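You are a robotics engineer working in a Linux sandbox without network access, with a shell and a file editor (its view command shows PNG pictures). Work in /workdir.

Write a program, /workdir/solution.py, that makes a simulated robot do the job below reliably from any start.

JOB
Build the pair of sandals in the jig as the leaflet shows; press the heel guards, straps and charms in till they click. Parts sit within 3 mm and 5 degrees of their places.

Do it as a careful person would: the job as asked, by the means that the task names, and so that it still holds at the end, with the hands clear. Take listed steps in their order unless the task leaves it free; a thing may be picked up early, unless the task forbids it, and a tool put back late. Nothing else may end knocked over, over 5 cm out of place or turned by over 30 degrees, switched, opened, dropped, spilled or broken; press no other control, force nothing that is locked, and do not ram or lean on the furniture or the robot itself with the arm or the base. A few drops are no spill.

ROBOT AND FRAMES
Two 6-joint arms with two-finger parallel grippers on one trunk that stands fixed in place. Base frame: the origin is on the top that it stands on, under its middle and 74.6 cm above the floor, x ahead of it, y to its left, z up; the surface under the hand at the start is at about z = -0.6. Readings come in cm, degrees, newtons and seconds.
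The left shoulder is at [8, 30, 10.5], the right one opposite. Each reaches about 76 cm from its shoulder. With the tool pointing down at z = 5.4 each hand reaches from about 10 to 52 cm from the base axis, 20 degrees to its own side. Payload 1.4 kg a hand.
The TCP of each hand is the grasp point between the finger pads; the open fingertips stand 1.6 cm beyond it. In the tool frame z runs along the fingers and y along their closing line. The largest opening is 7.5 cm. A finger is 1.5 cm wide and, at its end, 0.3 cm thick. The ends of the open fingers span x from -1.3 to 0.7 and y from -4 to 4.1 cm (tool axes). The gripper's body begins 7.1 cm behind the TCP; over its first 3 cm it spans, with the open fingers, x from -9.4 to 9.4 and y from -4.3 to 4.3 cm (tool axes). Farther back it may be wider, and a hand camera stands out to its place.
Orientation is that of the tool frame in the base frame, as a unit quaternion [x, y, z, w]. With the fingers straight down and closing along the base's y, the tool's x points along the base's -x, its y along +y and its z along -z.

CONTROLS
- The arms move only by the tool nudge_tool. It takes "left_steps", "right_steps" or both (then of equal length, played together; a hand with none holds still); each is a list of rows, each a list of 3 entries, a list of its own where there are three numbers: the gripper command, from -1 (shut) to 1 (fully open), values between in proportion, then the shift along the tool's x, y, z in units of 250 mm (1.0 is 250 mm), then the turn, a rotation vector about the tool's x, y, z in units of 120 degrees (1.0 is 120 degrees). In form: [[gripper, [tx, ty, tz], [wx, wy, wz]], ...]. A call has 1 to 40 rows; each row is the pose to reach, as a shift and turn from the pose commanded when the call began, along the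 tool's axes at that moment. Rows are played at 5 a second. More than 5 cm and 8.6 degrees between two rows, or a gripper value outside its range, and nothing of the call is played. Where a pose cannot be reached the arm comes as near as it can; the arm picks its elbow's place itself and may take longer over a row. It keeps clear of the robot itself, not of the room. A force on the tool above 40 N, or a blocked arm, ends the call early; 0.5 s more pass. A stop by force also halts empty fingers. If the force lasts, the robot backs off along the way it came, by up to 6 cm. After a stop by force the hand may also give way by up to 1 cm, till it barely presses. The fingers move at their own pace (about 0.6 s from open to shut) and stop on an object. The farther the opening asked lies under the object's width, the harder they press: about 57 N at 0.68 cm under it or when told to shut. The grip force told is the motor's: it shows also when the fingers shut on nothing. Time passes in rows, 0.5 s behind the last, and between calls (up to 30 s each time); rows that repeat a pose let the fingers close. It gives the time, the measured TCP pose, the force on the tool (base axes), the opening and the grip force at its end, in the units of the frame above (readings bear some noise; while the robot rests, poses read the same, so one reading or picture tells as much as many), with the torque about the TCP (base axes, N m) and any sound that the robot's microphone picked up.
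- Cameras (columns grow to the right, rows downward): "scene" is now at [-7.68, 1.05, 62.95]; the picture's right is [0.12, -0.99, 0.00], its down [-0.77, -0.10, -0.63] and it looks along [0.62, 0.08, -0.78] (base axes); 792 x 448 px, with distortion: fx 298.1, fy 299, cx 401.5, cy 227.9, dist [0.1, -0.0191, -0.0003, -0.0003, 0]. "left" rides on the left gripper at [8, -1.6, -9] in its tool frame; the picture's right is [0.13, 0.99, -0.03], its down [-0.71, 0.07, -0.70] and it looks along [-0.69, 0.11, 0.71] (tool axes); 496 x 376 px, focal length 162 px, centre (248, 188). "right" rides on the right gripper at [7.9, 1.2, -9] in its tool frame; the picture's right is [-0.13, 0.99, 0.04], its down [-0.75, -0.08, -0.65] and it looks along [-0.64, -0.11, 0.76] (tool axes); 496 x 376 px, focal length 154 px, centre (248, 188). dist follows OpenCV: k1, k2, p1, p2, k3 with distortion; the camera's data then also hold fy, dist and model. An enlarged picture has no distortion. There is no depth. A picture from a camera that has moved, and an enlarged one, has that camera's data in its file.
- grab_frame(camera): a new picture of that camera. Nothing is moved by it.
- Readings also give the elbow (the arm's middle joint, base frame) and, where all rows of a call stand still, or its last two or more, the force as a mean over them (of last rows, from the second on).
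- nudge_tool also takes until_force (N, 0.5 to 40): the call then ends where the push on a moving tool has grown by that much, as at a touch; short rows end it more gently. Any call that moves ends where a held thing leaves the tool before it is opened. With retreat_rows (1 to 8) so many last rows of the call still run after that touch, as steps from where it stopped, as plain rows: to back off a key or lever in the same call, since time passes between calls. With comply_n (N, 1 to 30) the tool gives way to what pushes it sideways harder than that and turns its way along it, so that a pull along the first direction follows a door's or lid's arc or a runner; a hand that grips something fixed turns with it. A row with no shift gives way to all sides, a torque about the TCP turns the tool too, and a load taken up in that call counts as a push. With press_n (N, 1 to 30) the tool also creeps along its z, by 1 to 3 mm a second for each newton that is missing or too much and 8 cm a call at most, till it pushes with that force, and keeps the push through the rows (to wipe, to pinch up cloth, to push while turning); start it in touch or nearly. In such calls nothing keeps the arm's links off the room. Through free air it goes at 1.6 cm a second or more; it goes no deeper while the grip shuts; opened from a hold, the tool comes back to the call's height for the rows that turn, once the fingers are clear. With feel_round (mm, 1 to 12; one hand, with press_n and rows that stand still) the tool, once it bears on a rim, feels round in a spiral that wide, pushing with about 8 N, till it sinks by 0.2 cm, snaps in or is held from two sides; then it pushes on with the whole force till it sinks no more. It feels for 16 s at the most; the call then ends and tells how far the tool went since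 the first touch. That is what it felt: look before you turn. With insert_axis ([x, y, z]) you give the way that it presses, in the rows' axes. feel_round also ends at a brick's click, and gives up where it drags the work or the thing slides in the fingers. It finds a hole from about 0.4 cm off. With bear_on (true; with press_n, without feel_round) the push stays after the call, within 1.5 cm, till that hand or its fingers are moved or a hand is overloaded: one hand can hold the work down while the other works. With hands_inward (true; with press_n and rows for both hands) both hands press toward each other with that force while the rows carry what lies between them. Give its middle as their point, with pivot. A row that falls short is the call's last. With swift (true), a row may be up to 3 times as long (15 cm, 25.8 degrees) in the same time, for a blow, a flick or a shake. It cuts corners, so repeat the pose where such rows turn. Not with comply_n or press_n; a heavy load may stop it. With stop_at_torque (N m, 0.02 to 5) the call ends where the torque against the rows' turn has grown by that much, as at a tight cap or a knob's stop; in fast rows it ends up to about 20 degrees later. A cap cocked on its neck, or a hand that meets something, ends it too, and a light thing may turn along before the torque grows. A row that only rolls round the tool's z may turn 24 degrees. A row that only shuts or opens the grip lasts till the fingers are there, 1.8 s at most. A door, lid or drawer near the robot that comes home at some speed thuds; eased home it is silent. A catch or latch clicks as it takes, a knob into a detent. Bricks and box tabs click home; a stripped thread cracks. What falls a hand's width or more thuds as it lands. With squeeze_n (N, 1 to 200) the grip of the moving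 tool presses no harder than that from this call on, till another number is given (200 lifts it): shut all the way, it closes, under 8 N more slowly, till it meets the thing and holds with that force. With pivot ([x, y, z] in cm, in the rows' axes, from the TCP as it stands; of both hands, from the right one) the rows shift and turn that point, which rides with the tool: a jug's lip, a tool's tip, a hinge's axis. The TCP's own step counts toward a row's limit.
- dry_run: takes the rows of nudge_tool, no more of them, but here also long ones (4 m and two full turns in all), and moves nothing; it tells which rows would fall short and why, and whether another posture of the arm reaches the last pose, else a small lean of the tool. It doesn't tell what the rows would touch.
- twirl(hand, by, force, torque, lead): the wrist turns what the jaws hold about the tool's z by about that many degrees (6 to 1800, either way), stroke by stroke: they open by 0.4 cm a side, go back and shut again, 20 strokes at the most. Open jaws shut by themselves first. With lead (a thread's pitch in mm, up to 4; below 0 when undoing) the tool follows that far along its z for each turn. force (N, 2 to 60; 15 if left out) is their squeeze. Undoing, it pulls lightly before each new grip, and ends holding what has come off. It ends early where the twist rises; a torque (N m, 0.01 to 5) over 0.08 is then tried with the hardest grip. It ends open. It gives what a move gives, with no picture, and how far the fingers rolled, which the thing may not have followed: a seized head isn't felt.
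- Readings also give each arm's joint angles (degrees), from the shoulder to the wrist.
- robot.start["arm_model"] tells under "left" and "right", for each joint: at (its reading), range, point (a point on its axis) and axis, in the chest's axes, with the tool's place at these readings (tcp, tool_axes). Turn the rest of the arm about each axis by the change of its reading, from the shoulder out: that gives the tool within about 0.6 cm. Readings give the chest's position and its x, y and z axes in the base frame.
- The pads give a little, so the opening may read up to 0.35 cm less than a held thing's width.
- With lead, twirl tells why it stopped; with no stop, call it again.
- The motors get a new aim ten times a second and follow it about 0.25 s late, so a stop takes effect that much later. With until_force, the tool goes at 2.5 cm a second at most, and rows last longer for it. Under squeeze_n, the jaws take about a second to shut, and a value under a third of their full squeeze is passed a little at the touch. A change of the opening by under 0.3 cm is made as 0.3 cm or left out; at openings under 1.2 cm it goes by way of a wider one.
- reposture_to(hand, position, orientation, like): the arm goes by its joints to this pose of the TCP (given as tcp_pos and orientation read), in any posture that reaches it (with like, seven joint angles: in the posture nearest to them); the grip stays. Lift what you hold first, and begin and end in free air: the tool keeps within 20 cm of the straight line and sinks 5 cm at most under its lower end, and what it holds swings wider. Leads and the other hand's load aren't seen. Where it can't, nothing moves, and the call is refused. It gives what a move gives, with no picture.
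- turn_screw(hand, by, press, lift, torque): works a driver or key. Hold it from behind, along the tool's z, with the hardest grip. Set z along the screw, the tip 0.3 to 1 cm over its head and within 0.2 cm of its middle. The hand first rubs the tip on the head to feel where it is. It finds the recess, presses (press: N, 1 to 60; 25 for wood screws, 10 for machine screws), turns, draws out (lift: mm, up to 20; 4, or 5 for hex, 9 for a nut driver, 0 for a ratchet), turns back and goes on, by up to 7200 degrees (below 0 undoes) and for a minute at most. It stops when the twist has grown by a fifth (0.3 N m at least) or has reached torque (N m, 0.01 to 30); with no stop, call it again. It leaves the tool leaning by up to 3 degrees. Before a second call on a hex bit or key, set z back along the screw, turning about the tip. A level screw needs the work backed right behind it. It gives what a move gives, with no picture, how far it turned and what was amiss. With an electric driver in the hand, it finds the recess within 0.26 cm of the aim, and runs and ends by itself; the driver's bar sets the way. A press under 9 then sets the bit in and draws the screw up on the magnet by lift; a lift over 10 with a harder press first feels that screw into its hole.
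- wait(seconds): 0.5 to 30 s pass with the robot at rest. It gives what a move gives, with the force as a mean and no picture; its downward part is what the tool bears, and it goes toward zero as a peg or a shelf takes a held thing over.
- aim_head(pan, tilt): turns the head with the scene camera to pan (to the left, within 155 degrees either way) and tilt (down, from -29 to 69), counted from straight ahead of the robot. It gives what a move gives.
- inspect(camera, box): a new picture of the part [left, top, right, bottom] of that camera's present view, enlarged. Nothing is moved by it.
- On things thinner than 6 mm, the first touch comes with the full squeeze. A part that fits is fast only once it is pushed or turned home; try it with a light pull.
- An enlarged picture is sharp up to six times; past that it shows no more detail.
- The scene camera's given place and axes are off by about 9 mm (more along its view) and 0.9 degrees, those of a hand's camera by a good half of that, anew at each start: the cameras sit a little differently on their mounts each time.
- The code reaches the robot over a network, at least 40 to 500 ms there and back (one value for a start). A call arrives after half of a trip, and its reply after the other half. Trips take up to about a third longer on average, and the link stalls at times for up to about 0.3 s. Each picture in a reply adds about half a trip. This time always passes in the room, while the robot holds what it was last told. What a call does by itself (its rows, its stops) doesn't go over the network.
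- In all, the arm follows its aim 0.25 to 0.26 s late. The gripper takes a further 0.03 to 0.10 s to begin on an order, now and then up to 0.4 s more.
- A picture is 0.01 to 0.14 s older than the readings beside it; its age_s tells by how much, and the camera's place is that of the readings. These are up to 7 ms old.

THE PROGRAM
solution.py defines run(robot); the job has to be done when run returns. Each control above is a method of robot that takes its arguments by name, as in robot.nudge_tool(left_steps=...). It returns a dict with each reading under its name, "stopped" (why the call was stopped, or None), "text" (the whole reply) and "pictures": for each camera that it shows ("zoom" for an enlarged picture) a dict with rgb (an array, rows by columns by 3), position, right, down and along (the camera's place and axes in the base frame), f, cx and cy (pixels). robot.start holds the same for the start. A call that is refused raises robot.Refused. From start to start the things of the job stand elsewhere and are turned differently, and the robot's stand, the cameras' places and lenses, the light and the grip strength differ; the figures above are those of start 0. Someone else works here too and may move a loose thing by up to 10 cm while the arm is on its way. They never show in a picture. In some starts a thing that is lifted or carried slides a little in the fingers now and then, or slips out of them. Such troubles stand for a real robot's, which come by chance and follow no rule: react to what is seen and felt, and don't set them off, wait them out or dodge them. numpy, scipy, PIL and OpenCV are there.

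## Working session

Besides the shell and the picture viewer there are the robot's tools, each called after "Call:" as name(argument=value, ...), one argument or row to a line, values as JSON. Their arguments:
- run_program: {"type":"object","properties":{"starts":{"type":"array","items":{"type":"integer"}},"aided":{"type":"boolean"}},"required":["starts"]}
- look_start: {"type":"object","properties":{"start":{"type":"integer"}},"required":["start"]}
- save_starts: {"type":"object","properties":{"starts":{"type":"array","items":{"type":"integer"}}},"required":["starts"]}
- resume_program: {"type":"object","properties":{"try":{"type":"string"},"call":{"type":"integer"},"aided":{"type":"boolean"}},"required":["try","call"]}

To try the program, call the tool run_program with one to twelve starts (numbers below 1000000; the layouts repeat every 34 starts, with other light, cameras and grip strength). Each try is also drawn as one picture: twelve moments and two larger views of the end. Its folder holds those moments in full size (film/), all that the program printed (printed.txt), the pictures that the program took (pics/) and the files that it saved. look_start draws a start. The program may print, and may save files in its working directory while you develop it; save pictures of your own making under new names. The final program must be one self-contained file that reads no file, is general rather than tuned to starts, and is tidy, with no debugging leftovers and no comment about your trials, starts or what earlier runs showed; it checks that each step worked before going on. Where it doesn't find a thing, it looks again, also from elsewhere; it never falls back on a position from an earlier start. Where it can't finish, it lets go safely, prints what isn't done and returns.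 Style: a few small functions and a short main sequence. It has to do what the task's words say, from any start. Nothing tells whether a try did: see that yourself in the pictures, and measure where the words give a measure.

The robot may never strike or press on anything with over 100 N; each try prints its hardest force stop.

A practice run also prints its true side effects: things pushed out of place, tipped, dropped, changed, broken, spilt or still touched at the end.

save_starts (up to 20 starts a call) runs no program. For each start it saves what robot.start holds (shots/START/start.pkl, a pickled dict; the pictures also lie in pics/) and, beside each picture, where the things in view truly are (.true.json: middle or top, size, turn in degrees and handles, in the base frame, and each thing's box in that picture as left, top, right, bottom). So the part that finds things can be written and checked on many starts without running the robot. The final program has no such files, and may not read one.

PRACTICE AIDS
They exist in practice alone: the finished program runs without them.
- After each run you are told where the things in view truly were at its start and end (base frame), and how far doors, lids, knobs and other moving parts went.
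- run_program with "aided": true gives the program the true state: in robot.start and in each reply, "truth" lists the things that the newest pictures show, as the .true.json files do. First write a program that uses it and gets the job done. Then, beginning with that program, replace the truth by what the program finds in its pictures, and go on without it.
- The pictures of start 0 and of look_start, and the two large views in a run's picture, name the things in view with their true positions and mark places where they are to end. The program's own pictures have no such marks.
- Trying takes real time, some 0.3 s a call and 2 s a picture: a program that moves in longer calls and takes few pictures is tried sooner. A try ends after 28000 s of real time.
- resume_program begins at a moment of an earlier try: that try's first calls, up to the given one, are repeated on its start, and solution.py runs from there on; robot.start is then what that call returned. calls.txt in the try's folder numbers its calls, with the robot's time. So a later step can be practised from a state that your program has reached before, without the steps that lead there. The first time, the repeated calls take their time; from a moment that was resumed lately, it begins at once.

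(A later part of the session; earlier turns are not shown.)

```bash
cd /workdir && cat src/6_moves.py && cat src/7_bench.py
```

```text
# ------------------------------------------------------------------ keeping clear

def box(low, high, step):
    """Points on a box's faces."""
    sides = [np.linspace(a, b, int((b - a) / step) + 2) for a, b in zip(low, high)]
    grid = np.stack(np.meshgrid(*sides), -1).reshape(-1, 3)
    return grid[((grid == low) | (grid == high)).any(1)]


BODY = np.vstack([box((-9.4, -4.6, -11), (1.5, 4.6, -7.1), 1.6), box((1.5, -3.3, -11), (9.6, 3.3, -7.3), 1.6),
                  box((-8.5, -4, -20), (0, 4, -11), 3)])
BODY_CORNERS = np.vstack([box((-9.4, -4.6, -11), (9.6, 4.6, -7.1), 6), box((-8.5, -4, -20), (0, 4, -19), 9)])
# The right hand as the balls that the robot keeps clear of itself: place, radius, and shift in y for each cm of opening
HAND_BALLS = np.array([(8.4, 1.9, -10.8, 2.9, 0), (-5.8, 0, -9.3, 5.8, 0), *((x, y * side, z, radius, shift * side) for side in (-1, 1)
                      for x, y, z, radius, shift in ((-.8, 3.1, -7.8, 2.6, 0), (-.5, 0, 0, 2.6, .5), (-.3, 1.4, -5.9, 2.9, .5), (-7.7, 1.1, -6.1, 3.4, .5)))])
FOOT_BALLS = np.array([(0, y, z, 3) for y in np.linspace(-7.1, 7.1, 7) for z in (-9, -6)])
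UPPER_ARM_BALLS = np.array([(0, 0, z, 3.2 if z else 3.6) for z in range(0, 27, 3)])
TRUNK_BALLS = np.vstack([(-1.2, 0, 2.6, 5.2), np.linspace((0, 0, 6, 1.4), (-7, 0, 60, 1.4), 19)])
BASE_PLATE = rounded(8.6, 21.7, .2)


def bones(arm, q):
    """Points along the arm's links, from the shoulder to the hand."""
    frames = arm.base @ chain(q)
    local = {1: [(0, 0, 0), (0, 0, 9), (0, 0, 18)], 2: [(0, 0, 0), (-6, 0, 3), (-6, 0, 10), (-6, 0, 17)], 3: [(0, 0, 0)], 5: [(0, 0, 0)]}
    return np.concatenate([move(frames[..., j, :, :], points) for j, points in local.items()], -2)


class Room:
    """The height of all that stands on the table, widened for fingers, hands and links."""
    chart = Chart((-72, -60), (72, 48), .2)

    def __init__(self, heights):
        self.fine = cv2.dilate(heights, cv2.getStructuringElement(cv2.MORPH_CROSS, (3, 3)))
        self.wide = cv2.dilate(heights, cv2.getStructuringElement(cv2.MORPH_ELLIPSE, (9, 9)))
        self.vast = cv2.dilate(heights, np.ones((51, 51), 'uint8'))

    def headroom(self, heights, points):
        return (points[..., 2] - self.chart.lookup(heights, points)).min(-1)

    def in_sight(self, eye, point):
        """Whether nothing but the point's close surroundings hides it."""
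        ray = point + unit(eye - point)[..., None, :] * np.arange(1.5, 12, .4)[:, None]
        return self.headroom(self.fine, ray) > 0


def stamp(heights, mesh, T):
    """Raises the height map by a shape."""
    triangles = move(T, mesh.tri)
    triangles = triangles[np.cross(triangles[:, 1] - triangles[:, 0], triangles[:, 2] - triangles[:, 0])[:, 2] > 1e-5]
    low = np.maximum(Room.chart.cells(triangles.min((0, 1))).astype(int) - 1, 0)
    area = heights[low[1]:low[1] + int(5 * mesh.size) + 4, low[0]:low[0] + int(5 * mesh.size) + 4]
    layer, tops = np.zeros_like(area), triangles[..., 2].max(1)
    for k in np.argsort(tops) if area.size else []:
        Room.chart.paint(layer, triangles[k, :, :2] - low * Room.chart.step, tops[k])
    for floor in mesh.floors:
        Room.chart.paint(layer, move(T, floor)[:, :2] - low * Room.chart.step, move(T, floor)[:, 2].max())
    np.maximum(area, layer, out=area)


def bare_table(stand):
    """Height map of the walls, the jig with its bolts and the arms' base plates."""
    x, y, _ = np.moveaxis(Room.chart.points(), -1, 0)
    heights = np.where((x < TABLE[0, 0] - 4) | (y > TABLE[1, 1]), 99, 0).astype('f')
    for outline, height in [(PLATE, JIG_TOP), *((pocket, POCKET_FLOOR) for pocket in POCKETS)]:
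        Room.chart.paint(heights, outline, height)
    for side, bolt in zip((-1, 1), BOLTS):
        Room.chart.paint(heights, circle(.6, 12, bolt[:2]), .65)
        Room.chart.paint(heights, move(stand, ring(BASE_PLATE + (6, 30 * side), 0)), 1.3)
    Room.chart.paint(heights, move(stand, ring(circle(6), 0)), 3)
    return heights


def distance(a, b):
    """The least distance between two sets of points."""
    return norm(a[..., None, :] - b[..., None, :, :], axis=-1).min((-1, -2))


def self_gap(arm, q, opening):
    """How far the hand keeps from the trunk and from both arms' feet and upper arms, as the robot reckons it."""
    read, other = q - arm.terms[2], arm.other
    hand = move(arm.place(read), HAND_BALLS[:, :3] + np.multiply.outer(opening, HAND_BALLS[:, 4:] * (0, 1, 0)))
    pieces = [(arm.base, FOOT_BALLS, 0), (arm.base @ chain(read)[..., 1, :, :], UPPER_ARM_BALLS, 0), (arm.stand, TRUNK_BALLS, .3),
              (other.base, FOOT_BALLS, .8), (other.base @ chain(other.home)[1], UPPER_ARM_BALLS, .8)]
    gaps = [norm(hand[..., None, :] - move(T, balls[:, :3])[..., None, :, :], axis=-1) - balls[:, 3] - doubt for T, balls, doubt in pieces]
    return (np.concatenate(gaps, -1).min(-1) - HAND_BALLS[:, 3]).min(-1)


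def arm_is_clear(arm, q, room, margin=.7):
    """Whether the links clear the room and the trunk, and the arm clears the other arm."""
    other, T, links = arm.other, arm.place(q), bones(arm, q)
    hand, other_hand = (move(place, [(-3.8, 0, -6.1), (4, 0, -10)]) for place in (T, other.place(other.home)))
    other_arm = np.vstack([bones(other, other.home), other_hand])
    wrist = move(inv(arm.base), links[..., -1:, :])[..., 0, :2]
    spare = [arm.leeway(q) - 1, norm(wrist, axis=-1) - 5.5, room.headroom(room.vast, links[..., 1:, :]) - 4,
             distance(links, other_arm) - 11.5, distance(links, move(arm.stand, TRUNK_BALLS[:, :3])) - 8.5,
             distance(move(T, BODY_CORNERS), other_arm[2:]) - 6.5, distance(hand, other_hand) - 16.5]
    return np.min(spare + [abs(q - barred).max(-1) - 6 for barred in arm.barred], 0) > margin


def joint_path(postures, stride):
    """Postures from the first through all others, so spaced that the tool moves at most `stride` cm between them."""
    path = [postures[:1]]
    for a, b in zip(postures, postures[1:]):
        T = forward(np.linspace(a, b, 21))
        fastest = max(norm(gap(T[:-1], T[1:]).reshape(-1, 2, 3) / [[1], [1.8]], axis=2).max(), abs(b - a).max() / 50)
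        path.append(np.linspace(a, b, int(np.ceil(20 * fastest / stride)) + 1)[1:])
    return np.vstack(path)


def detours(start, goal):
    """Postures by which a route might lead, the shortest ways first."""
    def vias(q):
        tucked = [np.array([q[0], *middle, 0, q[5]]) for middle in ((-10, 110, 75), (-15, 85, 80))]
        higher = inverse(lift(3.5) @ forward(q))
        raised = [q - (0, back, 0, 0, 0, 0) for back in (0, 5, 10, 16, 24)] + [higher] * bool(leeway(higher) > 2)
        return [[via] for via in raised + tucked] + [[q - (0, 6, 0, 0, 0, 0), via] for via in tucked]
    ways = [np.array([start, *a, *b[::-1], goal]) for a in vias(start) for b in vias(goal)]
    yield from sorted(ways, key=lambda way: norm(np.diff(way, axis=0) * (1, 1, .8, .5, .4, .3), axis=1).sum())
    for _ in range(150):
        yield np.array([start, *(np.array([start, goal]) + RANDOM.normal((0, -10, 0, -5, 0, 0), 14, (2, 6))), goal])


def plan_route(arm, goal, room, load=np.zeros((0, 3))):
    """A joint path on which the hand and its load gain height quickly and pass well over everything."""
    opening = max(arm.width, arm.opening)
    points = np.vstack([BODY, finger_points(opening)[::3], load])
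    least_gap = min(1, *self_gap(arm, np.array([arm.q, goal]), opening)) - .25
    for way in detours(arm.q, goal) if arm.leeway(goal) > 0 else []:
        path = joint_path(way, 1.2)
        T = arm.place(path)
        travelled = np.r_[0, norm(np.diff(T[:, :2, 3], axis=0), axis=1).cumsum()]
        free = room.headroom(room.wide, move(T, points))
        needed = np.minimum(2.5, np.minimum(free[0] + .4 * travelled, free[-1] + .4 * (travelled[-1] - travelled)))
        clear = arm_is_clear(arm, path, room, 0) & (self_gap(arm, path, opening) > least_gap)
        if (free > np.minimum(needed, 2.8) - .3).all() and clear[clear.argmax():].all() and clear[:8].any():
            return way
    raise Trouble('no clear way for the %s arm' % arm.side)


def travel(arm, goal, room, load=np.zeros((0, 3))):
    way = plan_route(arm, goal, room, load)
    path = joint_path(np.vstack([arm.command, arm.commands(way[1:])]), 3.2 if len(load) else 4.3)
    arm.play(np.vstack([path[1:], path[-1:]]))


def park(arm, room, swing=50, bow=-30):
    """Raises the arm out of the other one's way, swung outward and bowed forward by as nearly these angles as it can."""
    wanted = swing if arm.side == 'left' else -swing, bow
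    for turned, shoulder in sorted(itertools.product(range(-60, 61, 10), range(-30, 21, 10)), key=lambda way: abs(np.subtract(way, wanted)) @ (3, 1)):
        q = np.array([turned, shoulder, 55 - .8 * shoulder, 75, 0, 0])
        if arm_is_clear(arm, q, room) and room.headroom(room.wide, move(arm.place(q), np.vstack([BODY, (0, 0, TIP)]))) > 2:
            arm.home = q
            return travel(arm, q, room) if abs(arm.q - q).max() > 5 else None
    raise Trouble('no room to park the %s arm' % arm.side)


def natural(arm, point, lean, twist):
    """Tool orientations at a point: leaning outward from the arm's base, and twisted about the tool's axis."""
    radial = point - arm.base[:3, 3]
    return turn('z', np.degrees(np.arctan2(radial[1], radial[0]))) @ turn('y', 180. - lean) @ turn('z', twist)


def viewpoints(arm, point, size, room):
    """Postures from which the hand's camera sees the point well, with their costs."""
    spots = np.array([(1.5, 0, 7), (3, 0, 10), (-3, 0, 9), (-6, 0, 14)]) * (1, 1, 1 + size / 50)
    aside, lean, twist, spot = np.transpose(list(itertools.product((0, -45, 45), range(-30, 46, 15), range(-90, 91, 30), range(4))))
    R = turn('z', aside) @ natural(arm, point, lean, twist)
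    T = pose(point - (R[:, :3, :3] @ spots[spot, :, None])[..., 0], R)
    q = arm.joints(T)
    good = arm.leeway(q) > 3
    T, q, cost = T[good], q[good], (abs(aside) / 15 + np.maximum(lean, -3 * lean) / 20 + abs(twist) / 90 + spot)[good]
    free = room.headroom(room.wide, move(T, np.vstack([BODY, finger_points(WIDEST)])))
    good = arm_is_clear(arm, q, room) & (free > 1.5) & (self_gap(arm, q, WIDEST) > 1)
    return q[good], (cost + 4 * ~room.in_sight((T @ arm.mount)[:, :3, 3], point))[good]


# ------------------------------------------------------------------ getting to know the work place

def pocket_white(view, jig=np.eye(4)):
    """The colour of the pockets' light grey floors."""
    spots = ring([(x * side, y) for side in (-1, 1) for x in (4, 5, 6) for y in range(-5, 6)], POCKET_FLOOR)
    pixels = view.project(move(jig, spots))
    x, y = pixels[view.shows(pixels)].round().astype(int).T
    colours = view.rgb[y, x].astype(float)
    return np.median(colours[colours.min(1) >= np.median(colours.min(1))], 0)


def sight_jig(view):
    """Where the jig seems to be, for a camera whose pose may be a few centimetres and degrees off."""
    chart = Chart((-18, -18), (18, 18), .25)
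    fits = match_outlines(view, chart, .7, [PLATE, *POCKETS], np.arange(-12, 13, 2))
    guess = peaks(chart, .7 - JIG_TOP, *fits, 1, 1)[0][1]
    best = guess, 0
    for shake in range(12):
        start = nudged(guess, RANDOM.normal(0, (.4, .4, .8, 3, 3, 1)) * (shake > 0))
        best = max(best, fit(JIG, guess, [view], (5, 5, 5, 9, 9, 9), scales=(6, 4, 3, 2, 1, 1), start=start), key=lambda f: f[1])
        if best[1] > .65:
            break
    return best


def calibrate(arm, room):
    """Shows the jig to the hand's camera from all round, and fits the arm's errors to that."""
    middle, visited, whites = np.array([0, 0, JIG_TOP]), [], []
    spots = [middle + (x, y, 0) for x, y in ((0, 0), (-4, -4), (4, -4), (4, 4), (-4, 4))]
    for _ in range(18):
        q, cost = (np.concatenate(column) for column in zip(*(viewpoints(arm, spot, 30, room) for spot in spots)))
        novelty = np.min([norm((q - v) * (2, 1, 1, 1, 1, .5), axis=1) for v in visited], 0) if visited else 0
        visited.append(q[np.argmax(novelty - 8 * cost)])
        try:
            travel(arm, visited[-1], room)
        except Trouble:
            continue
        view = arm.view(middle, 26)
        T, score = fit(JIG, np.eye(4), [view], (1, 1, 1, 3, 3, 3), scales=(4, 3, 2, 1, 1))
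        if score < .65:
            T, score = sight_jig(view)
        log('jig', arm.side, score, gap(np.eye(4), T))  # DEV
        if score > .55:
            arm.sightings.append((arm.read, arm.command - arm.read, inv(view.T) @ T))
            arm.calibrate()
            whites.append(pocket_white(view, T))
            arm.white = np.median(whites, 0)
        if len(arm.sightings) >= 10:
            log('calibrated', arm.side, arm.calibrate().std(0), arm.white)  # DEV
            return
    raise Trouble('the %s camera does not make out the jig' % arm.side)


def scene_tiles(robot, whole):
    """Enlarged pictures that together cover the table within the arms' reach."""
    pixels = whole.project(Chart((-12, -76), (76, 76), 2).points().reshape(-1, 3))
    pixels = pixels[whole.shows(pixels)]
    width, height = whole.size // 4
    for top in np.arange(pixels[:, 1].min(), pixels[:, 1].max(), height - 8).clip(0, whole.size[1] - height):
        row = pixels[abs(pixels[:, 1] - top - height / 2) < height / 2, 0]
        for left in np.linspace(row.min(), row.max() - width, int(np.ceil((np.ptp(row) - 10) / (width - 10)))).clip(0):
            reply = robot.inspect(camera='scene', box=[int(left), int(top), int(left + width), int(top + height)])
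            yield reply['pictures']['zoom']


def scene_view(robot):
    picture = robot.grab_frame(camera='scene')['pictures']['scene']
    return View(picture, camera_pose(picture))


def find_stand(robot):
    """The robot's pose in the jig's frame, roughly."""
    for pan in (0, 20, -20):
        robot.aim_head(pan=pan, tilt=60)
        T, score = find_jig(scene_view(robot))
        if score > .45:
            robot.aim_head(pan=float(.5 * np.degrees(np.arctan2(T[1, 3], T[0, 3]))), tilt=60)
            return inv(T)
    raise Trouble('the jig is not in sight')


def overview(robot, stand, earlier=None):
    """A sharp picture of the whole table. Its camera is placed by the jig, or as in an earlier one."""
    picture = stitch(list(scene_tiles(robot, scene_view(robot))))
    if earlier:
        return View(picture, *earlier)
    view = View(picture, stand @ camera_pose(picture))
    T, score = fit(JIG, np.eye(4), [view.cropped((0, 0, 0), 34)], (1.5, 1.5, 1.5, 1, 1, 3), scales=(5, 3, 2, 1, 1))
    view.T = inv(T) @ view.T
    view.white = pocket_white(view)
    log('overview', score, gap(np.eye(4), T), view.white)  # DEV
    return view


def robot_silhouette(view, arms):
    """Mask of what the robot itself covers in the view."""
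    ball, stand = box((-3.2,) * 3, (3.2,) * 3, 10), arms[0].stand
    pieces = [move(stand, np.vstack([ring(circle(5.5), 0), ring(circle(2.5, 8, (-8, 0)), 35)]))]
    for arm in arms:
        joints = np.vstack([move(arm.base, (0, 0, -7)), bones(arm, arm.q)[[0, 3, 4, 7, 8]]])
        pieces += [np.vstack([a + ball, b + ball]) for a, b in zip(joints, joints[1:])]
        pieces += [move(arm.tool, np.vstack([BODY_CORNERS, finger_points(WIDEST)])), move(arm.base, ring(BASE_PLATE, -10))]
    return np.any([silhouette(view, piece) for piece in pieces], 0)


def feel_height(arm, room):
    """Touches the jig with the shut fingers, to learn how far they stand from the camera."""
    spots = ring([(0, y) for y in range(-8, 9, 2)], JIG_TOP)
    spots = spots[Room.chart.lookup(room.wide, spots) <= JIG_TOP + .01]
    grasps = make_grasps([((0, 0, 0), 0, 0, 0), ((0, 0, 0), 90, 0, 0)], np.arange(-15., 16, 5), [(.07, 0, 0)], (0,))
    costs = workable(arm, lift(.6) @ pose(spots), grasps, np.zeros((len(spots), len(grasps.pose))), room, 1)
    if np.isfinite(costs).any():
        i, k = np.unravel_index(costs.argmin(), costs.shape)
        T, arm.opening = pose(spots[i]) @ grasps.pose[k], 0
        travel(arm, arm.joints(lift(1.5) @ T), room)
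        arm.touch_down(T, JIG_TOP)
        log('touch', arm.side, move(arm.tool, finger_points(0))[:, 2].min() - JIG_TOP, arm.terms[1, :3])  # DEV
        arm.touches.append((arm.read, arm.command - arm.read))
        arm.calibrate()
        arm.rise(2)


def hover(part, T, heights):
    """How far a part at T would float over what lies under it; below 0 if it would be sunk in that."""
    points = move(T, part.mesh.points)
    drops = points[:, 2].min() - Room.chart.lookup(heights, points)
    return drops[abs(drops).argmin()]


class Bench:
    """The two arms, and what is known of the things on the table."""

    def __init__(self, robot):
        self.robot, self.stand, self.active, self.scene_camera = robot, find_stand(robot), None, None
        self.rack, self.parts = make_parts()
        self.jig, self.ground = self.parts[0].host, bare_table(self.stand)
        self.arms = left, right = Arm(robot, 'left', self.stand), Arm(robot, 'right', self.stand)
        left.other, right.other = right, left
        self.clutter = (4.7 + 1.2 * (Room.chart.points()[..., 1] - 15).clip(0, 18)).astype('f')
        self.unseen = np.ones(PLAN.shape, bool)

    def things(self):
        return [thing for thing in (self.jig, self.rack, *self.parts) if thing.T is not None]

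    def loose(self):
        return [part for part in self.parts if part.T is not None and not part.placed and all(part is not arm.load for arm in self.arms)]

    def neighbours(self, part, reach):
        distances = {other: part.distance_to([*other.outline, other.middle]) for other in self.loose() if other is not part}
        return [other for other in sorted(distances, key=distances.get) if distances[other] < reach]

    def at_rest(self, part, T):
        """The pose, freed of small errors in tilt and height."""
        rests = np.concatenate(part.symmetry[:, :3, :3] @ np.transpose(part.rests), 1).T @ T[:3, :3].T
        middle, level = pose(move(T, part.mesh.middle)), rests[:, 2].min() < -.995
        if level:
            T = middle @ righted(rests[rests[:, 2].argmin()]) @ inv(middle) @ T
        drop = hover(part, T, self.heights(part))
        return lift(-drop * (drop < .62 * level)) @ T

    def confirm(self, part, T):
        """Takes a part's pose from a close look. What was taken for a small unknown thing there was this part."""
        part.T, part.confirmed, part.seen_closely, part.searches, part.hints = T, True, True, [], []
        if not in_its_host(part):
            part.T = self.at_rest(part, T)
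        for patch in self.unknown_things():
            self.clutter[patch & Room.chart.lookup(patch, [part.middle[:2], *part.outline]).any()] = 0

    def lying_on(self, part):
        return [other for other in self.neighbours(part, 0) if other.middle[2] > part.middle[2] + .3 and other.mesh.size < part.mesh.size]

    def in_the_way(self, part):
        """Loose parts that lie on this one or on the jig, or behind the jig where the sandals would bar the way to them."""
        others = sorted((other for other in self.loose() if other is not part), key=lambda other: other.middle[1])
        behind = [other for other in others if abs(other.middle[0]) < 22 and other.middle[1] > (9 if other.kind == 'charm' else 19)]
        return self.lying_on(part) + [other for other in others if self.jig.distance_to([other.middle]) < -.3] + behind

    def heights(self, without=None):
        heights = self.ground.copy()
        for thing in self.things()[1:]:
            if thing is not without and all(thing is not arm.load for arm in self.arms):
                stamp(heights, thing.mesh, thing.T)
        return heights

    def room(self, without=None):
        return Room(np.maximum(self.heights(without), self.clutter))

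    def blockers(self, arm, thing):
        """Triangles of all that may hide the thing from the hand's camera."""
        near = [other for other in self.things()[1:] if other is not thing and thing.distance_to([*other.outline, other.middle]) < 3]
        return np.vstack([move(arm.tool, finger_triangles(arm.width)), *(move(lift(.06) @ other.T, other.mesh.tri) for other in near)])

    def viewpoints(self, point, size, tried=()):
        """Ways to look at a point, unlike those tried, the best first: cost, line of sight, posture and arm."""
        room, options = self.room(), []
        for arm in self.arms:
            q, cost = viewpoints(arm, point, size, room)
            sight = unit((arm.place(q) @ arm.mount)[:, :3, 3] - point)
            cost += norm(point - arm.base[:3, 3]) / 12 + (arm is not self.active) + sum(5 * sight @ way for way in tried)
            options += zip(cost, sight, q, itertools.repeat(arm))
        return sorted(options, key=lambda option: option[0])

    def go(self, arm, q, opening=None):
        """Takes an arm, with what it holds, to a posture, once the other arm is out of its way."""
        room = self.room()
        park(arm.other, room)
        self.active, arm.clicked = arm, False
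        if arm.load:
            samples = arm.load.mesh.points[::len(arm.load.mesh.points) // 80]
            return travel(arm, q, room, move(inv(arm.grasp), samples))
        cramped = self_gap(arm, np.array([arm.q, q]), WIDEST).min() < 2
        if cramped:  # open fingers take up more room
            arm.grip(min(opening, arm.opening))
            travel(arm, q, room)
            return arm.grip(opening)
        arm.opening = opening
        travel(arm, q, room)

    def raise_arms(self, *posture):
        """Parks both arms, first the one that has been at work. An arm that is stopped tries again."""
        for arm in sorted(self.arms, key=lambda arm: arm is not self.active) * 2:
            with contextlib.suppress(Trouble):
                park(arm, self.room(), *posture)

    def survey(self, bow):
        """Looks over the table for all that has no known place. What the arms hide depends on how far they bow."""
        self.raise_arms(0, bow)
        view = overview(self.robot, self.stand, self.scene_camera)
        self.scene_camera = view.T, view.white
        wanted = [thing for thing in (self.rack, *self.parts) if thing.T is None]
        clutter, unseen = find_parts(view, wanted, self.things(), self.ground, robot_silhouette(view, self.arms))
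        clutter = np.where(self.unseen, clutter, (clutter | unseen) & (Room.chart.lookup(self.clutter, PLAN.points()) > 0))
        self.unseen &= unseen
        self.clutter = clutter_heights(clutter, self.unseen)
        snap_plan(self, view)  # DEV
        self.raise_arms()

    def look_over(self, point):
        """Looks round a point on the table with a hand's camera, for all that has no known place."""
        for _, _, q, arm in self.viewpoints(point, 30)[:1]:
            self.go(arm, q, WIDEST)
            view = arm.view(point, 26)
            hand = np.any([silhouette(view, move(arm.tool, np.vstack(finger_rings(WIDEST, side)))) for side in (-1, 1)], 0)
            region = (norm(PLAN.points() - point, axis=-1) < 20) & (Room.chart.lookup(self.clutter, PLAN.points()) < 4)
            find_parts(view, [part for part in self.parts if part.T is None], self.things(), self.ground, hand, .48, region)
            log(' look_over', point, [p.name for p in self.parts if p.T is None]); snap(view, self.jig, self.jig.T)  # DEV

    def unknown_things(self):
        """Masks of the low things on the table that have not been recognised."""
        labels, count = ndimage.label(self.clutter > 0)
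        return [labels == k for k in range(1, count + 1) if self.clutter[labels == k].max() < 4]

    def searches(self, part):
        """Ways to look for a part: where it was last, among unknown things, where the scene camera sees badly, and everywhere."""
        first = [np.zeros(3), *move(self.stand, [(16, 40, 0), (16, -40, 0)])]
        rest = [*ring(circle(9, 4), 0), *move(self.stand, [(x, y, 0) for x in (18, 36, 54, 0) for y in range(-54, 55, 18)])]
        unknown = [Room.chart.points()[patch].mean(0) for patch in self.unknown_things() if (self.ground[patch] > 0).mean() < .3]
        ways = [(self.look_over, part.last_places[-1:]), (part.follow_hint, [.24] * 3), (self.look_over, sorted(unknown, key=norm)[:5] + first),
                (self.survey, (-30, 20)), (part.follow_hint, [.24] * 4), (self.look_over, rest), (part.follow_hint, [.24] * 4)]
        return [(search, where) for search, wheres in ways for where in wheres]

    def find(self, part):
        """Goes on with the search for a part till there is something that may be it."""
        part.searches = part.searches or self.searches(part)
        while part.searches:
            search, where = part.searches.pop(0)
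            with contextlib.suppress(Trouble):
                search(where)
            if part.T is not None:
                return
        part.wrong_places = []
        raise Trouble('the %s is not in sight' % part.name)

    def prepare(self):
        self.survey(-30)
        for arm in self.arms:
            self.raise_arms()
            calibrate(arm, self.room())
            with contextlib.suppress(Trouble):
                feel_height(arm, self.room())
            self.active, arm.stand = arm, arm.base @ inv(arm.mounting)
        self.stand = (self.arms[0].stand + self.arms[1].stand) / 2
        self.ground = bare_table(self.stand)
        self.survey(20)
```

```bash
cd /workdir && cat src/8_grasps.py
```

```text
# ------------------------------------------------------------------ choosing grasps

# By kind: squeeze (N), force that presses it home (N), height of the approach, how far short of its seat it is let go
Handling = namedtuple('Handling', 'squeeze force rise short')
HANDLING = {'sole': Handling(14, 6, 2.4, 0), 'cushion': Handling(9, 6, 1.8, .5), 'footbed': Handling(10, 6, 1.8, .27),
            'guard': Handling(6, 34, 3.4, .5), 'strap': Handling(6, 34, 2.4, .4), 'charm': Handling(200, 34, 2.2, 0)}
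# Where on the pads a part may sit: x in the tool's frame, distance from the tip, cost
PADS = [(.07, .75, 0), (.07, .42, .2), (.07, .28, .5), (.4, .23, 1), (-.3, .23, 1)]
DEEP_PADS = [(.07, 1.5, 0), (.07, 1.1, .7)]  # a heel guard turns out of a shallow pinch
END_PINCHES = {'footbed': [((0, 5.3, .7), 0, 4.9, 2), ((0, -3.5, .7), 0, 4.55, 2)],
               'strap': [*(((x, 0, 3.3), 90, 5.6, abs(x)) for x in (-2.3, -1.3, 1.3, 2.3)), *(((0, y, 2.6), 0, 5.84, 4) for y in (-1.7, 1.7))]}
Grasps = namedtuple('Grasps', 'pose width opening cost')
Place = namedtuple('Place', 'host T cost short is_seat', defaults=(0, 0, False))
Move = namedtuple('Move', 'cost arm grasp width opening place')


def opposite_sides(outline, z, step):
    """Pinches across an outline that will not slip."""
    for angle in np.arange(0, 180, step):
        R = turn('z', angle)[:2, :2]
        along, aside = (outline @ R).T
        a, b = aside[along > along.max() - .03], aside[along < along.min() + .03]
        skew = max(a.min() - b.max(), b.min() - a.max(), 0) / np.ptp(along)
        if skew < .4:
            centre = R @ ((along.max() + along.min()) / 2, (a.mean() + b.mean()) / 2)
            yield (*centre, z), angle, np.ptp(along), 8 * skew + .7 * (max(np.ptp(a), np.ptp(b)) < .25 * np.ptp(along)) + np.ptp(along) / 2


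def pinches(part):
    """Where the fingers may close on a part: the point between them, their direction about z, the width and a cost."""
    top, outline = part.mesh.hull[:, 2].max(), part.mesh.hull[:, :2]
    if part.kind == 'charm':
        heights = (.47, .6 if tilt(part.T) < 135 else .27)
        return [(*pinch, cost + extra) for z, extra in zip(heights, (0, .7)) for *pinch, cost in opposite_sides(outline, z, 9)]
    if part.kind == 'cushion':
        return list(opposite_sides(outline, top - .1, 15))
    if part.kind == 'footbed':
        return [((0, y, top - .15), 0, 4.9, abs(y - .5) / 3) for y in (-1, .5, 2, 3.5)]
    if part.kind == 'sole':
        sides = [[np.interp(y, *side[np.argsort(side[:, 1])].T[::-1]) for side in (outline[outline[:, 0] < 0], outline[outline[:, 0] > 0])]
                 for y in (-1, -2.5, -4)]
        return [(((a + b) / 2, y, -.4), 0, b - a, -y / 4) for y, (a, b) in zip((-1, -2.5, -4), sides)]
    if part.kind == 'guard':
        return [((0, -.44, top / 2 + z), 0, 4.89, abs(z) / 2) for z in (-1.3, -.6, 0, .6, 1.3)]
    return [((0, .3, 2.3), 0, 5.84, 4), ((0, 0, top - 1), 90, 5.6, 0)]


def make_grasps(points, pitches, pads, margins=(.55, .3)):
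    """Poses of the tool in a part's frame."""
    rows = [(pose(point) @ turn('z', angle + flip) @ turn('y', 180 + pitches) @ pose((-x, 0, depth - TIP)),
             width, min(WIDEST, width + 2 * margin), cost + pad_cost + 4 * (margins[0] - margin))
            for (point, angle, width, cost), flip, (x, depth, pad_cost), margin in itertools.product(points, (-90, 90), pads, margins)]
    poses, *others = zip(*rows)
    return Grasps(np.concatenate(poses), *(np.repeat(column, len(pitches)) for column in others))


def deepened(grasps, corners):
    """The grasps, pushed on till each fingertip has passed the corner that it will close on."""
    _, across, along = np.moveaxis(move(inv(grasps.pose), corners), -1, 0)
    contacts = [np.where(side > side.max(1, keepdims=True) - .03, along, np.inf).min(1) for side in (across, -across)]
    return grasps._replace(pose=grasps.pose @ pose(np.outer((np.max(contacts, 0) + .22 - TIP).clip(0), (0, 0, 1))))


def endways(grasps):
    """The grasps, turned so that they close along the part's z."""
    return grasps._replace(pose=turn('y', 90) @ grasps.pose)


def grasps_of(part, more_pinches=(), roll=0):
    most = 42 if len(part.rests) == 1 else 180
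    pitches = np.arange(-most, min(most + 1, 180), 5. if part.kind == 'guard' else 6.)
    sets = [make_grasps([*pinches(part), *more_pinches], pitches, {'charm': PADS[1:], 'guard': DEEP_PADS}.get(part.kind, PADS))]
    if part.kind == 'charm':
        sets.append(endways(make_grasps([(((PEG - HEAD) / 2, 0, 0), 0, HEAD + PEG, 4)], pitches, PADS[:3])))
    if part.kind == 'guard':
        sets.append(endways(make_grasps([((-GUARD_HEIGHT / 2, y, x), 0, GUARD_HEIGHT, 3) for x, y in arc(2.35, 205, 335, 3)], pitches, PADS[:1])))
    poses, width, opening, cost = map(np.concatenate, zip(*sets))
    poses = poses @ lift(TIP - .5) @ turn('x', roll) @ lift(.5 - TIP)
    if part.kind == 'charm':
        return deepened(Grasps(poses, width, opening, cost), part.mesh.hull)
    return Grasps(poses, width * np.cos(np.radians(roll)), opening, cost)


def makeshift_grasps(part):
    """Sets of holds that will do to fetch a part: near its ends, or with the hand tipped toward one finger."""
    for roll in (0, 9, -9, 17, -17, 24, -24) if len(part.rests) > 1 else [0]:
        yield grasps_of(part, END_PINCHES.get(part.kind, []), roll)


def selected(grasps, which):
    return Grasps(*(column[which] for column in grasps))


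def workable(arm, places, grasps, costs, room, rise, enough=np.inf, one_per=None):
    """Adds to the costs, by place and grasp, what it takes to get the hand there; infinite where that cannot be done.

    The cheapest pairs are tried first, till there are enough, and if asked only till there is one per 'place' or 'grasp'.
    """
    downward, sideways = (places[:, 2, :3] @ grasps.pose[:, :3, axis].T for axis in (2, 1))
    pairs = np.argwhere(np.isfinite(costs) & (downward < -.5) & ((abs(sideways) < .45) | (grasps.opening == 0)))
    i, k = pairs[RANDOM.permutation(len(pairs))[:20000]].T
    T, totals = places[i] @ grasps.pose[k], np.full(costs.shape, np.inf)
    q = arm.joints(np.array([T, lift(rise) @ T]))
    slack = arm.leeway(q).min(0)
    cost = costs[i, k] + 4 * (1 + downward[i, k]) + 4 * abs(sideways[i, k]) + (10 - slack).clip(0) / 5
    order, key = np.flatnonzero(slack > 3), {'place': i, 'grasp': k, None: np.arange(len(i))}[one_per]
    order = order[room.headroom(room.wide, move(T[order], BODY_CORNERS)) > -.1]
    order = order[np.argsort(cost[order])]
    while len(order) and enough > 0:
        n = order[:200]
        fingers = move(T[n], finger_points(grasps.opening[k[n]]))
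        free = np.minimum(room.headroom(room.fine, fingers), room.headroom(room.wide, move(T[n], BODY)) - .2)
        cost[n] += 4 * (.3 - free).clip(0) + (.3 - room.headroom(room.wide, fingers)).clip(0, .5)
        n = n[free > .04]
        from_itself = self_gap(arm, q[:, n], grasps.opening[k[n]]).min(0)
        cost[n] += 10 * (1.2 - from_itself).clip(0)
        n = n[arm_is_clear(arm, q[:, n], room).all(0) & (from_itself > arm.least_gap)]
        totals[i[n], k[n]] = cost[n]
        order, enough = order[200:][~np.isin(key[order[200:]], key[n])], enough - len(n)
    return totals


def leaning(T, axis, lean):
    """The pose, tipped about one of its own axes."""
    return T @ pose(R=spin(np.multiply.outer(lean, axis)))


def tipped_back(part, seat, ahead, height, lean):
    """A heel guard's pose over its slot, leaning back on its foot."""
    foot = pose(move(seat, part.mesh.middle) + (0, -1, -GUARD_HEIGHT / 2))
    return pose((0, ahead, part.entry + height)) @ foot @ turn('x', lean) @ inv(foot) @ seat


def present_hold(arm):
    return Grasps(arm.grasp[None], np.array([arm.span]), np.array([arm.width + .4]), np.zeros(1))


def ways_to_take(arm, part, room, grasps=None):
    if arm.load:
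        return present_hold(arm)
    T, grasps = part.T, grasps or grasps_of(part)
    costs = grasps.cost + norm(T[:3, 3] - arm.base[:3, 3]) / 30
    alike = [norm(angles(inv(hold) @ grasps.pose), axis=1) < 10 for side, hold in part.failed_holds[-8:] if side == arm.side]
    costs += .5 * len(alike) + np.array([0, 3, np.inf])[np.minimum(sum(alike), 2)]
    costs = workable(arm, T[None], grasps, costs[None], room, HANDLING[part.kind].rise)[0]
    return selected(grasps._replace(cost=costs), np.isfinite(costs))


def handling_costs(arm, part, places, grasps, room, **limits):
    """By place and grasp: the cost of holding the part there."""
    _, poses, costs, short, is_seat = map(np.array, zip(*places))
    too_narrow = np.outer(is_seat, abs(grasps.pose[:, 0, 1]) > .7) & (part.kind == 'strap')  # squeezed across, it misses its slots
    costs = np.where(too_narrow, np.inf, costs[:, None] + grasps.cost)
    if part.kind == 'charm' and is_seat.all():  # only an upright hand can press it home
        costs += 3 * (grasps.pose[:, 2, 2] > -.94)
    if part.kind == 'guard' and is_seat.all():
        for lean in (7, 14):
            costs += 4 * np.isinf(workable(arm, tipped_back(part, poses, -.3, .3, lean), grasps, costs, room, .3))
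    return workable(arm, pose(np.outer(short, (0, 0, 1))) @ poses, grasps, costs, room, HANDLING[part.kind].rise, **limits)


def moves(arms, part, places, room, holds=None):
    """For the places that the part can be taken to: the best move to each, the cheapest first."""
    found = []
    for arm in arms:
        grasps = ways_to_take(arm, part, room, holds)
        if len(grasps.pose) and places:
            costs = handling_costs(arm, part, places, grasps, room, enough=400)
            found += [Move(row[k], arm, grasps.pose[k], grasps.width[k], grasps.opening[k], place)
                      for place, row, k in zip(places, costs, costs.argmin(1)) if np.isfinite(row[k])]
    return sorted(found, key=lambda option: option.cost)


def seat_places(part):
    seats = part.seats[(tilt(part.seats) < 90) | (part.kind == 'guard' and not part.turned_over)]
    return [Place(part.host, T, 0, HANDLING[part.kind].short, True) for T in seats]


def awkwardness(part, poses):
    """How far these poses are turned from the part's seat."""
    between = inv(part.seat @ part.symmetry[:1 if part.turned_over else None])[:, None] @ poses
    turned = np.degrees(np.arccos(((np.trace(between[..., :3, :3], axis1=-2, axis2=-1) - 1) / 2).clip(-1, 1)))
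    return (tilt(between) / 15 + turned / 90).min(0)


def table_places(part, arms, room):
    """Free places on the table, in front of the robot, where the part may be laid down."""
    spots = Chart(TABLE[0] + 10, (TABLE[1, 0] - 10, 6), 4).points().reshape(-1, 3) + (*RANDOM.uniform(-3, 1, 2), 0)
    clearance = Room.chart.lookup(ndimage.distance_transform_edt(room.fine == 0), spots) * Room.chart.step
    reach = np.array([abs(norm((spots - arm.base[:3, 3])[:, :2], axis=1) - 32) for arm in arms])
    costs = reach.min(0) / 8 + norm(spots, axis=1) / 25 + (11 - clearance).clip(0) / 3
    good = np.flatnonzero((clearance > 3) & (move(inv(arms[0].stand), spots)[:, 0] > 14))
    for_each_and_all = (costs + np.vstack([reach, reach.max(0)]) / 5)[:, good] + RANDOM.uniform(0, 1.5, len(good))
    chosen = np.unique(good[np.argsort(for_each_and_all)[:, :4]])
    rests = [alike for rest in part.rests for alike in sorted(part.symmetry[:, :3, :3] @ rest, key=part.T[2, :3].dot)[:2]]
    turns = orientations(np.unique(np.round(rests, 6), axis=0), folds(1), 30) @ pose(-part.mesh.middle)
    turns[:, 2, 3] -= move(turns, part.mesh.hull)[..., 2].min(1)
    poses = (pose(spots[chosen])[:, None] @ turns).reshape(-1, 4, 4)
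    samples = part.mesh.points[::len(part.mesh.points) // 60] - part.mesh.middle
    footprint = part.mesh.middle + np.vstack([samples * .4, samples + .5 * unit(samples)])
    free = Room.chart.lookup(room.wide, move(poses, footprint)).max(1) == 0
    shaky = [max(0, 12 - steadiness(part.mesh, -T[2, :3])) for T in turns]
    costs = np.add.outer(costs[chosen], shaky).ravel() + awkwardness(part, poses) + RANDOM.uniform(2, 3, len(poses))
    return [Place(None, T, cost) for T, cost in zip(poses[free], costs[free])]


def hole_places(part):
    """A charm can stand in its hole, turned any way, while the hand takes a new hold."""
    poses = part.seats[0] @ turn('z', np.arange(0, 360, 15))
    return [Place(part.host, T, cost + RANDOM.uniform(9, 10), .3) for T, cost in zip(poses, awkwardness(part, poses))]


def slanted(part, place):
    """Ways to let a part go at a slant, from which it sinks onto a place where it lies on its side."""
    along = place.T[:3, 2]
    across = np.cross((0, 0, 1), along)
    for slant in {'charm': [12 * across], 'guard': [42 * across, 90 * along, -90 * along]}.get(part.kind, []):
        T = nudged(place.T @ pose(part.mesh.middle), np.r_[0, 0, 0, slant]) @ pose(-part.mesh.middle)
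        if abs(along[2]) < .1:
            yield place._replace(T=lift(-move(T, part.mesh.hull)[:, 2].min()) @ T, cost=place.cost + 3 + norm(slant) / 10)


def stages(arms, part, room):
    """The part's seat, and then the places from which it takes one, two and three moves to get there."""
    goals = seat_places(part)
    yield goals
    places = table_places(part, arms, room) + (hole_places(part) if part.kind == 'charm' else [])
    grasps = grasps_of(part)
    fit_now = np.isfinite([workable(arm, part.T[None], grasps, grasps.cost[None], room, 1)[0] for arm in arms]).any(0)
    grasps = selected(grasps, fit_now | (RANDOM.permutation(len(grasps.pose)) < 6000))
    for _ in range(3):
        costs = np.full(len(places), np.inf)
        for arm in arms if goals else []:
            onward = handling_costs(arm, part, goals, grasps, room, one_per='grasp').min(0)
            useful = selected(grasps._replace(cost=onward), np.isfinite(onward))
            costs = np.minimum(costs, handling_costs(arm, part, places, useful, room, one_per='place').min(1, initial=np.inf))
        goals = [place._replace(cost=cost) for place, cost in zip(places, costs) if np.isfinite(cost)]
        goals += [other for place in goals for other in slanted(part, place)]
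        yield goals


def next_move(bench, part):
    """The first of the fewest moves that take the part to its seat, if there are any."""
    room = bench.room(part)
    if any(len(ways_to_take(arm, part, room).pose) for arm in bench.arms):
        for goals in stages(bench.arms, part, room):
            for plan in moves(bench.arms, part, goals, room):
                return plan


def free_slides(bench, part, room):
    """Steps by which a part can slide, with costs that are lower the easier it is to get at afterwards."""
    outline, foot = ring(part.outline, 0), move(part.T, part.mesh.hull)[:, 2].min()
    rim = np.linspace(outline, np.roll(outline, 1, 0), 8).reshape(-1, 3) + (0, 0, foot)
    core = rim - .4 * unit(rim - rim.mean(0))
    space = ndimage.distance_transform_edt(room.fine == 0) * Room.chart.step
    for way, length in itertools.product(ring(circle(1, 24), 0), (2, 4.5, 8)):
        end = part.middle + length * way
        overlaps = (Room.chart.lookup(room.fine, core + way * np.linspace(0, length, 14)[:, None, None]) > foot + .1).sum(1)
        to_edge = [np.min([at[:2] - TABLE[0], TABLE[1] - at[:2]]) for at in (part.middle, end)]
        if np.diff(overlaps).max() <= 0 and overlaps[-1] == 0 and to_edge[1] > min(to_edge[0], 6):
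            reach = min(abs(norm((end - arm.base[:3, 3])[:2]) - 32) for arm in bench.arms)
            yield length * way, 2 * max(reach, 10) - 2 * min(Room.chart.lookup(space, end), 3.5) - length / 2 + RANDOM.uniform(0, 3)


def touch_points(part, way):
    """Where the shut fingertips may start to push a part this way, with costs. A guard on its back rocks if pushed across."""
    corners = move(part.T, part.mesh.hull) - part.middle
    sides = ConvexHull(corners[:, :2]).equations
    *normal, offset = sides[(sides[:, :2] @ way[:2] / sides[:, 2]).argmax()]
    behind = part.middle - way * offset / (way[:2] @ normal) + (0, 0, corners[:, 2].min())
    cost = part.mesh.size * (1 - (way[:2] @ normal) ** 2) + 16 * (part.kind == 'guard') * np.cross(way, part.T[:3, 2])[2] ** 2
    return [(behind - back * way, cost + 2 * abs(back - 1.2), back) for back in (.7, 1.2, 2, 3)]


def pushes(arm, part, slides, room, without):
    """For each slide that the arm can make, the best way: the cost, the arm, its tool's first pose and step, and the part's step."""
    options = [(point, step + (back - .4) * unit(step), cost + extra) for step, cost in slides for point, extra, back in touch_points(part, unit(step))]
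    points, steps, costs = map(np.array, zip(*options))
    outward = np.interp(norm((part.middle - arm.base[:3, 3])[:2]), (8, 20, 40, 60), (-35, 0, 0, 35))
    aside, lean, twist = RANDOM.uniform((-50, outward - 24, -120), (50, outward + 24, 120), (600, 3)).T
    poses = turn('z', aside) @ natural(arm, part.middle, lean, twist) @ pose((-.07, 0, -TIP))
    poses[:, 2, 3] += .35 - move(poses, SHUT_TIPS)[..., 2].min(1)
    grasps = Grasps(poses, *np.zeros((3, len(poses))))
    grasps = selected(grasps, arm.leeway(arm.joints(pose(part.middle) @ poses)) > 0)
    edge_on = 1 - abs(unit(steps) @ unit(grasps.pose[:, :3, 1] * (1, 1, 0)).T)
    overhang = (-unit(steps) @ grasps.pose[:, :3, 2].T).clip(0)  # fingers that lean over a part press it down
    costs = costs[:, None] + 6 * edge_on + 40 / part.mesh.size * overhang ** 2
    totals = workable(arm, pose(points), grasps, costs, room, HANDLING[part.kind].rise, 3000)
    for share in (1, .5):
        totals[np.isinf(workable(arm, pose(points + share * steps), grasps, totals, without, 1))] = np.inf
    for (gain, _), rows in zip(slides, np.split(np.arange(len(points)), len(slides))):
        if totals[rows].min(initial=np.inf) < np.inf:
            i = rows[totals[rows].min(1).argmin()]
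            yield totals[i].min(), arm, pose(points[i]) @ grasps.pose[totals[i].argmin()], steps[i], gain


def best_slide(bench, part):
    """A way to push a part to where it is easier to get at, if possible to where a hand can take it."""
    room, without, moved, grasps = bench.room(), bench.room(part), copy.copy(part), grasps_of(part)
    slides = list(free_slides(bench, part, without))
    ways = sorted((way for arm in bench.arms if slides for way in pushes(arm, part, slides, room, without)), key=lambda way: way[0])

    def cost_with_taking(way):
        moved.T, moved.failed_holds = pose(way[-1]) @ part.T, []
        costs = np.concatenate([np.full(8, 70), *(ways_to_take(arm, moved, without, grasps).cost for arm in bench.arms)])
        return way[0] + np.sort(costs)[:8].mean()
    return min(ways[:30], key=cost_with_taking)[1:] if ways else None
```

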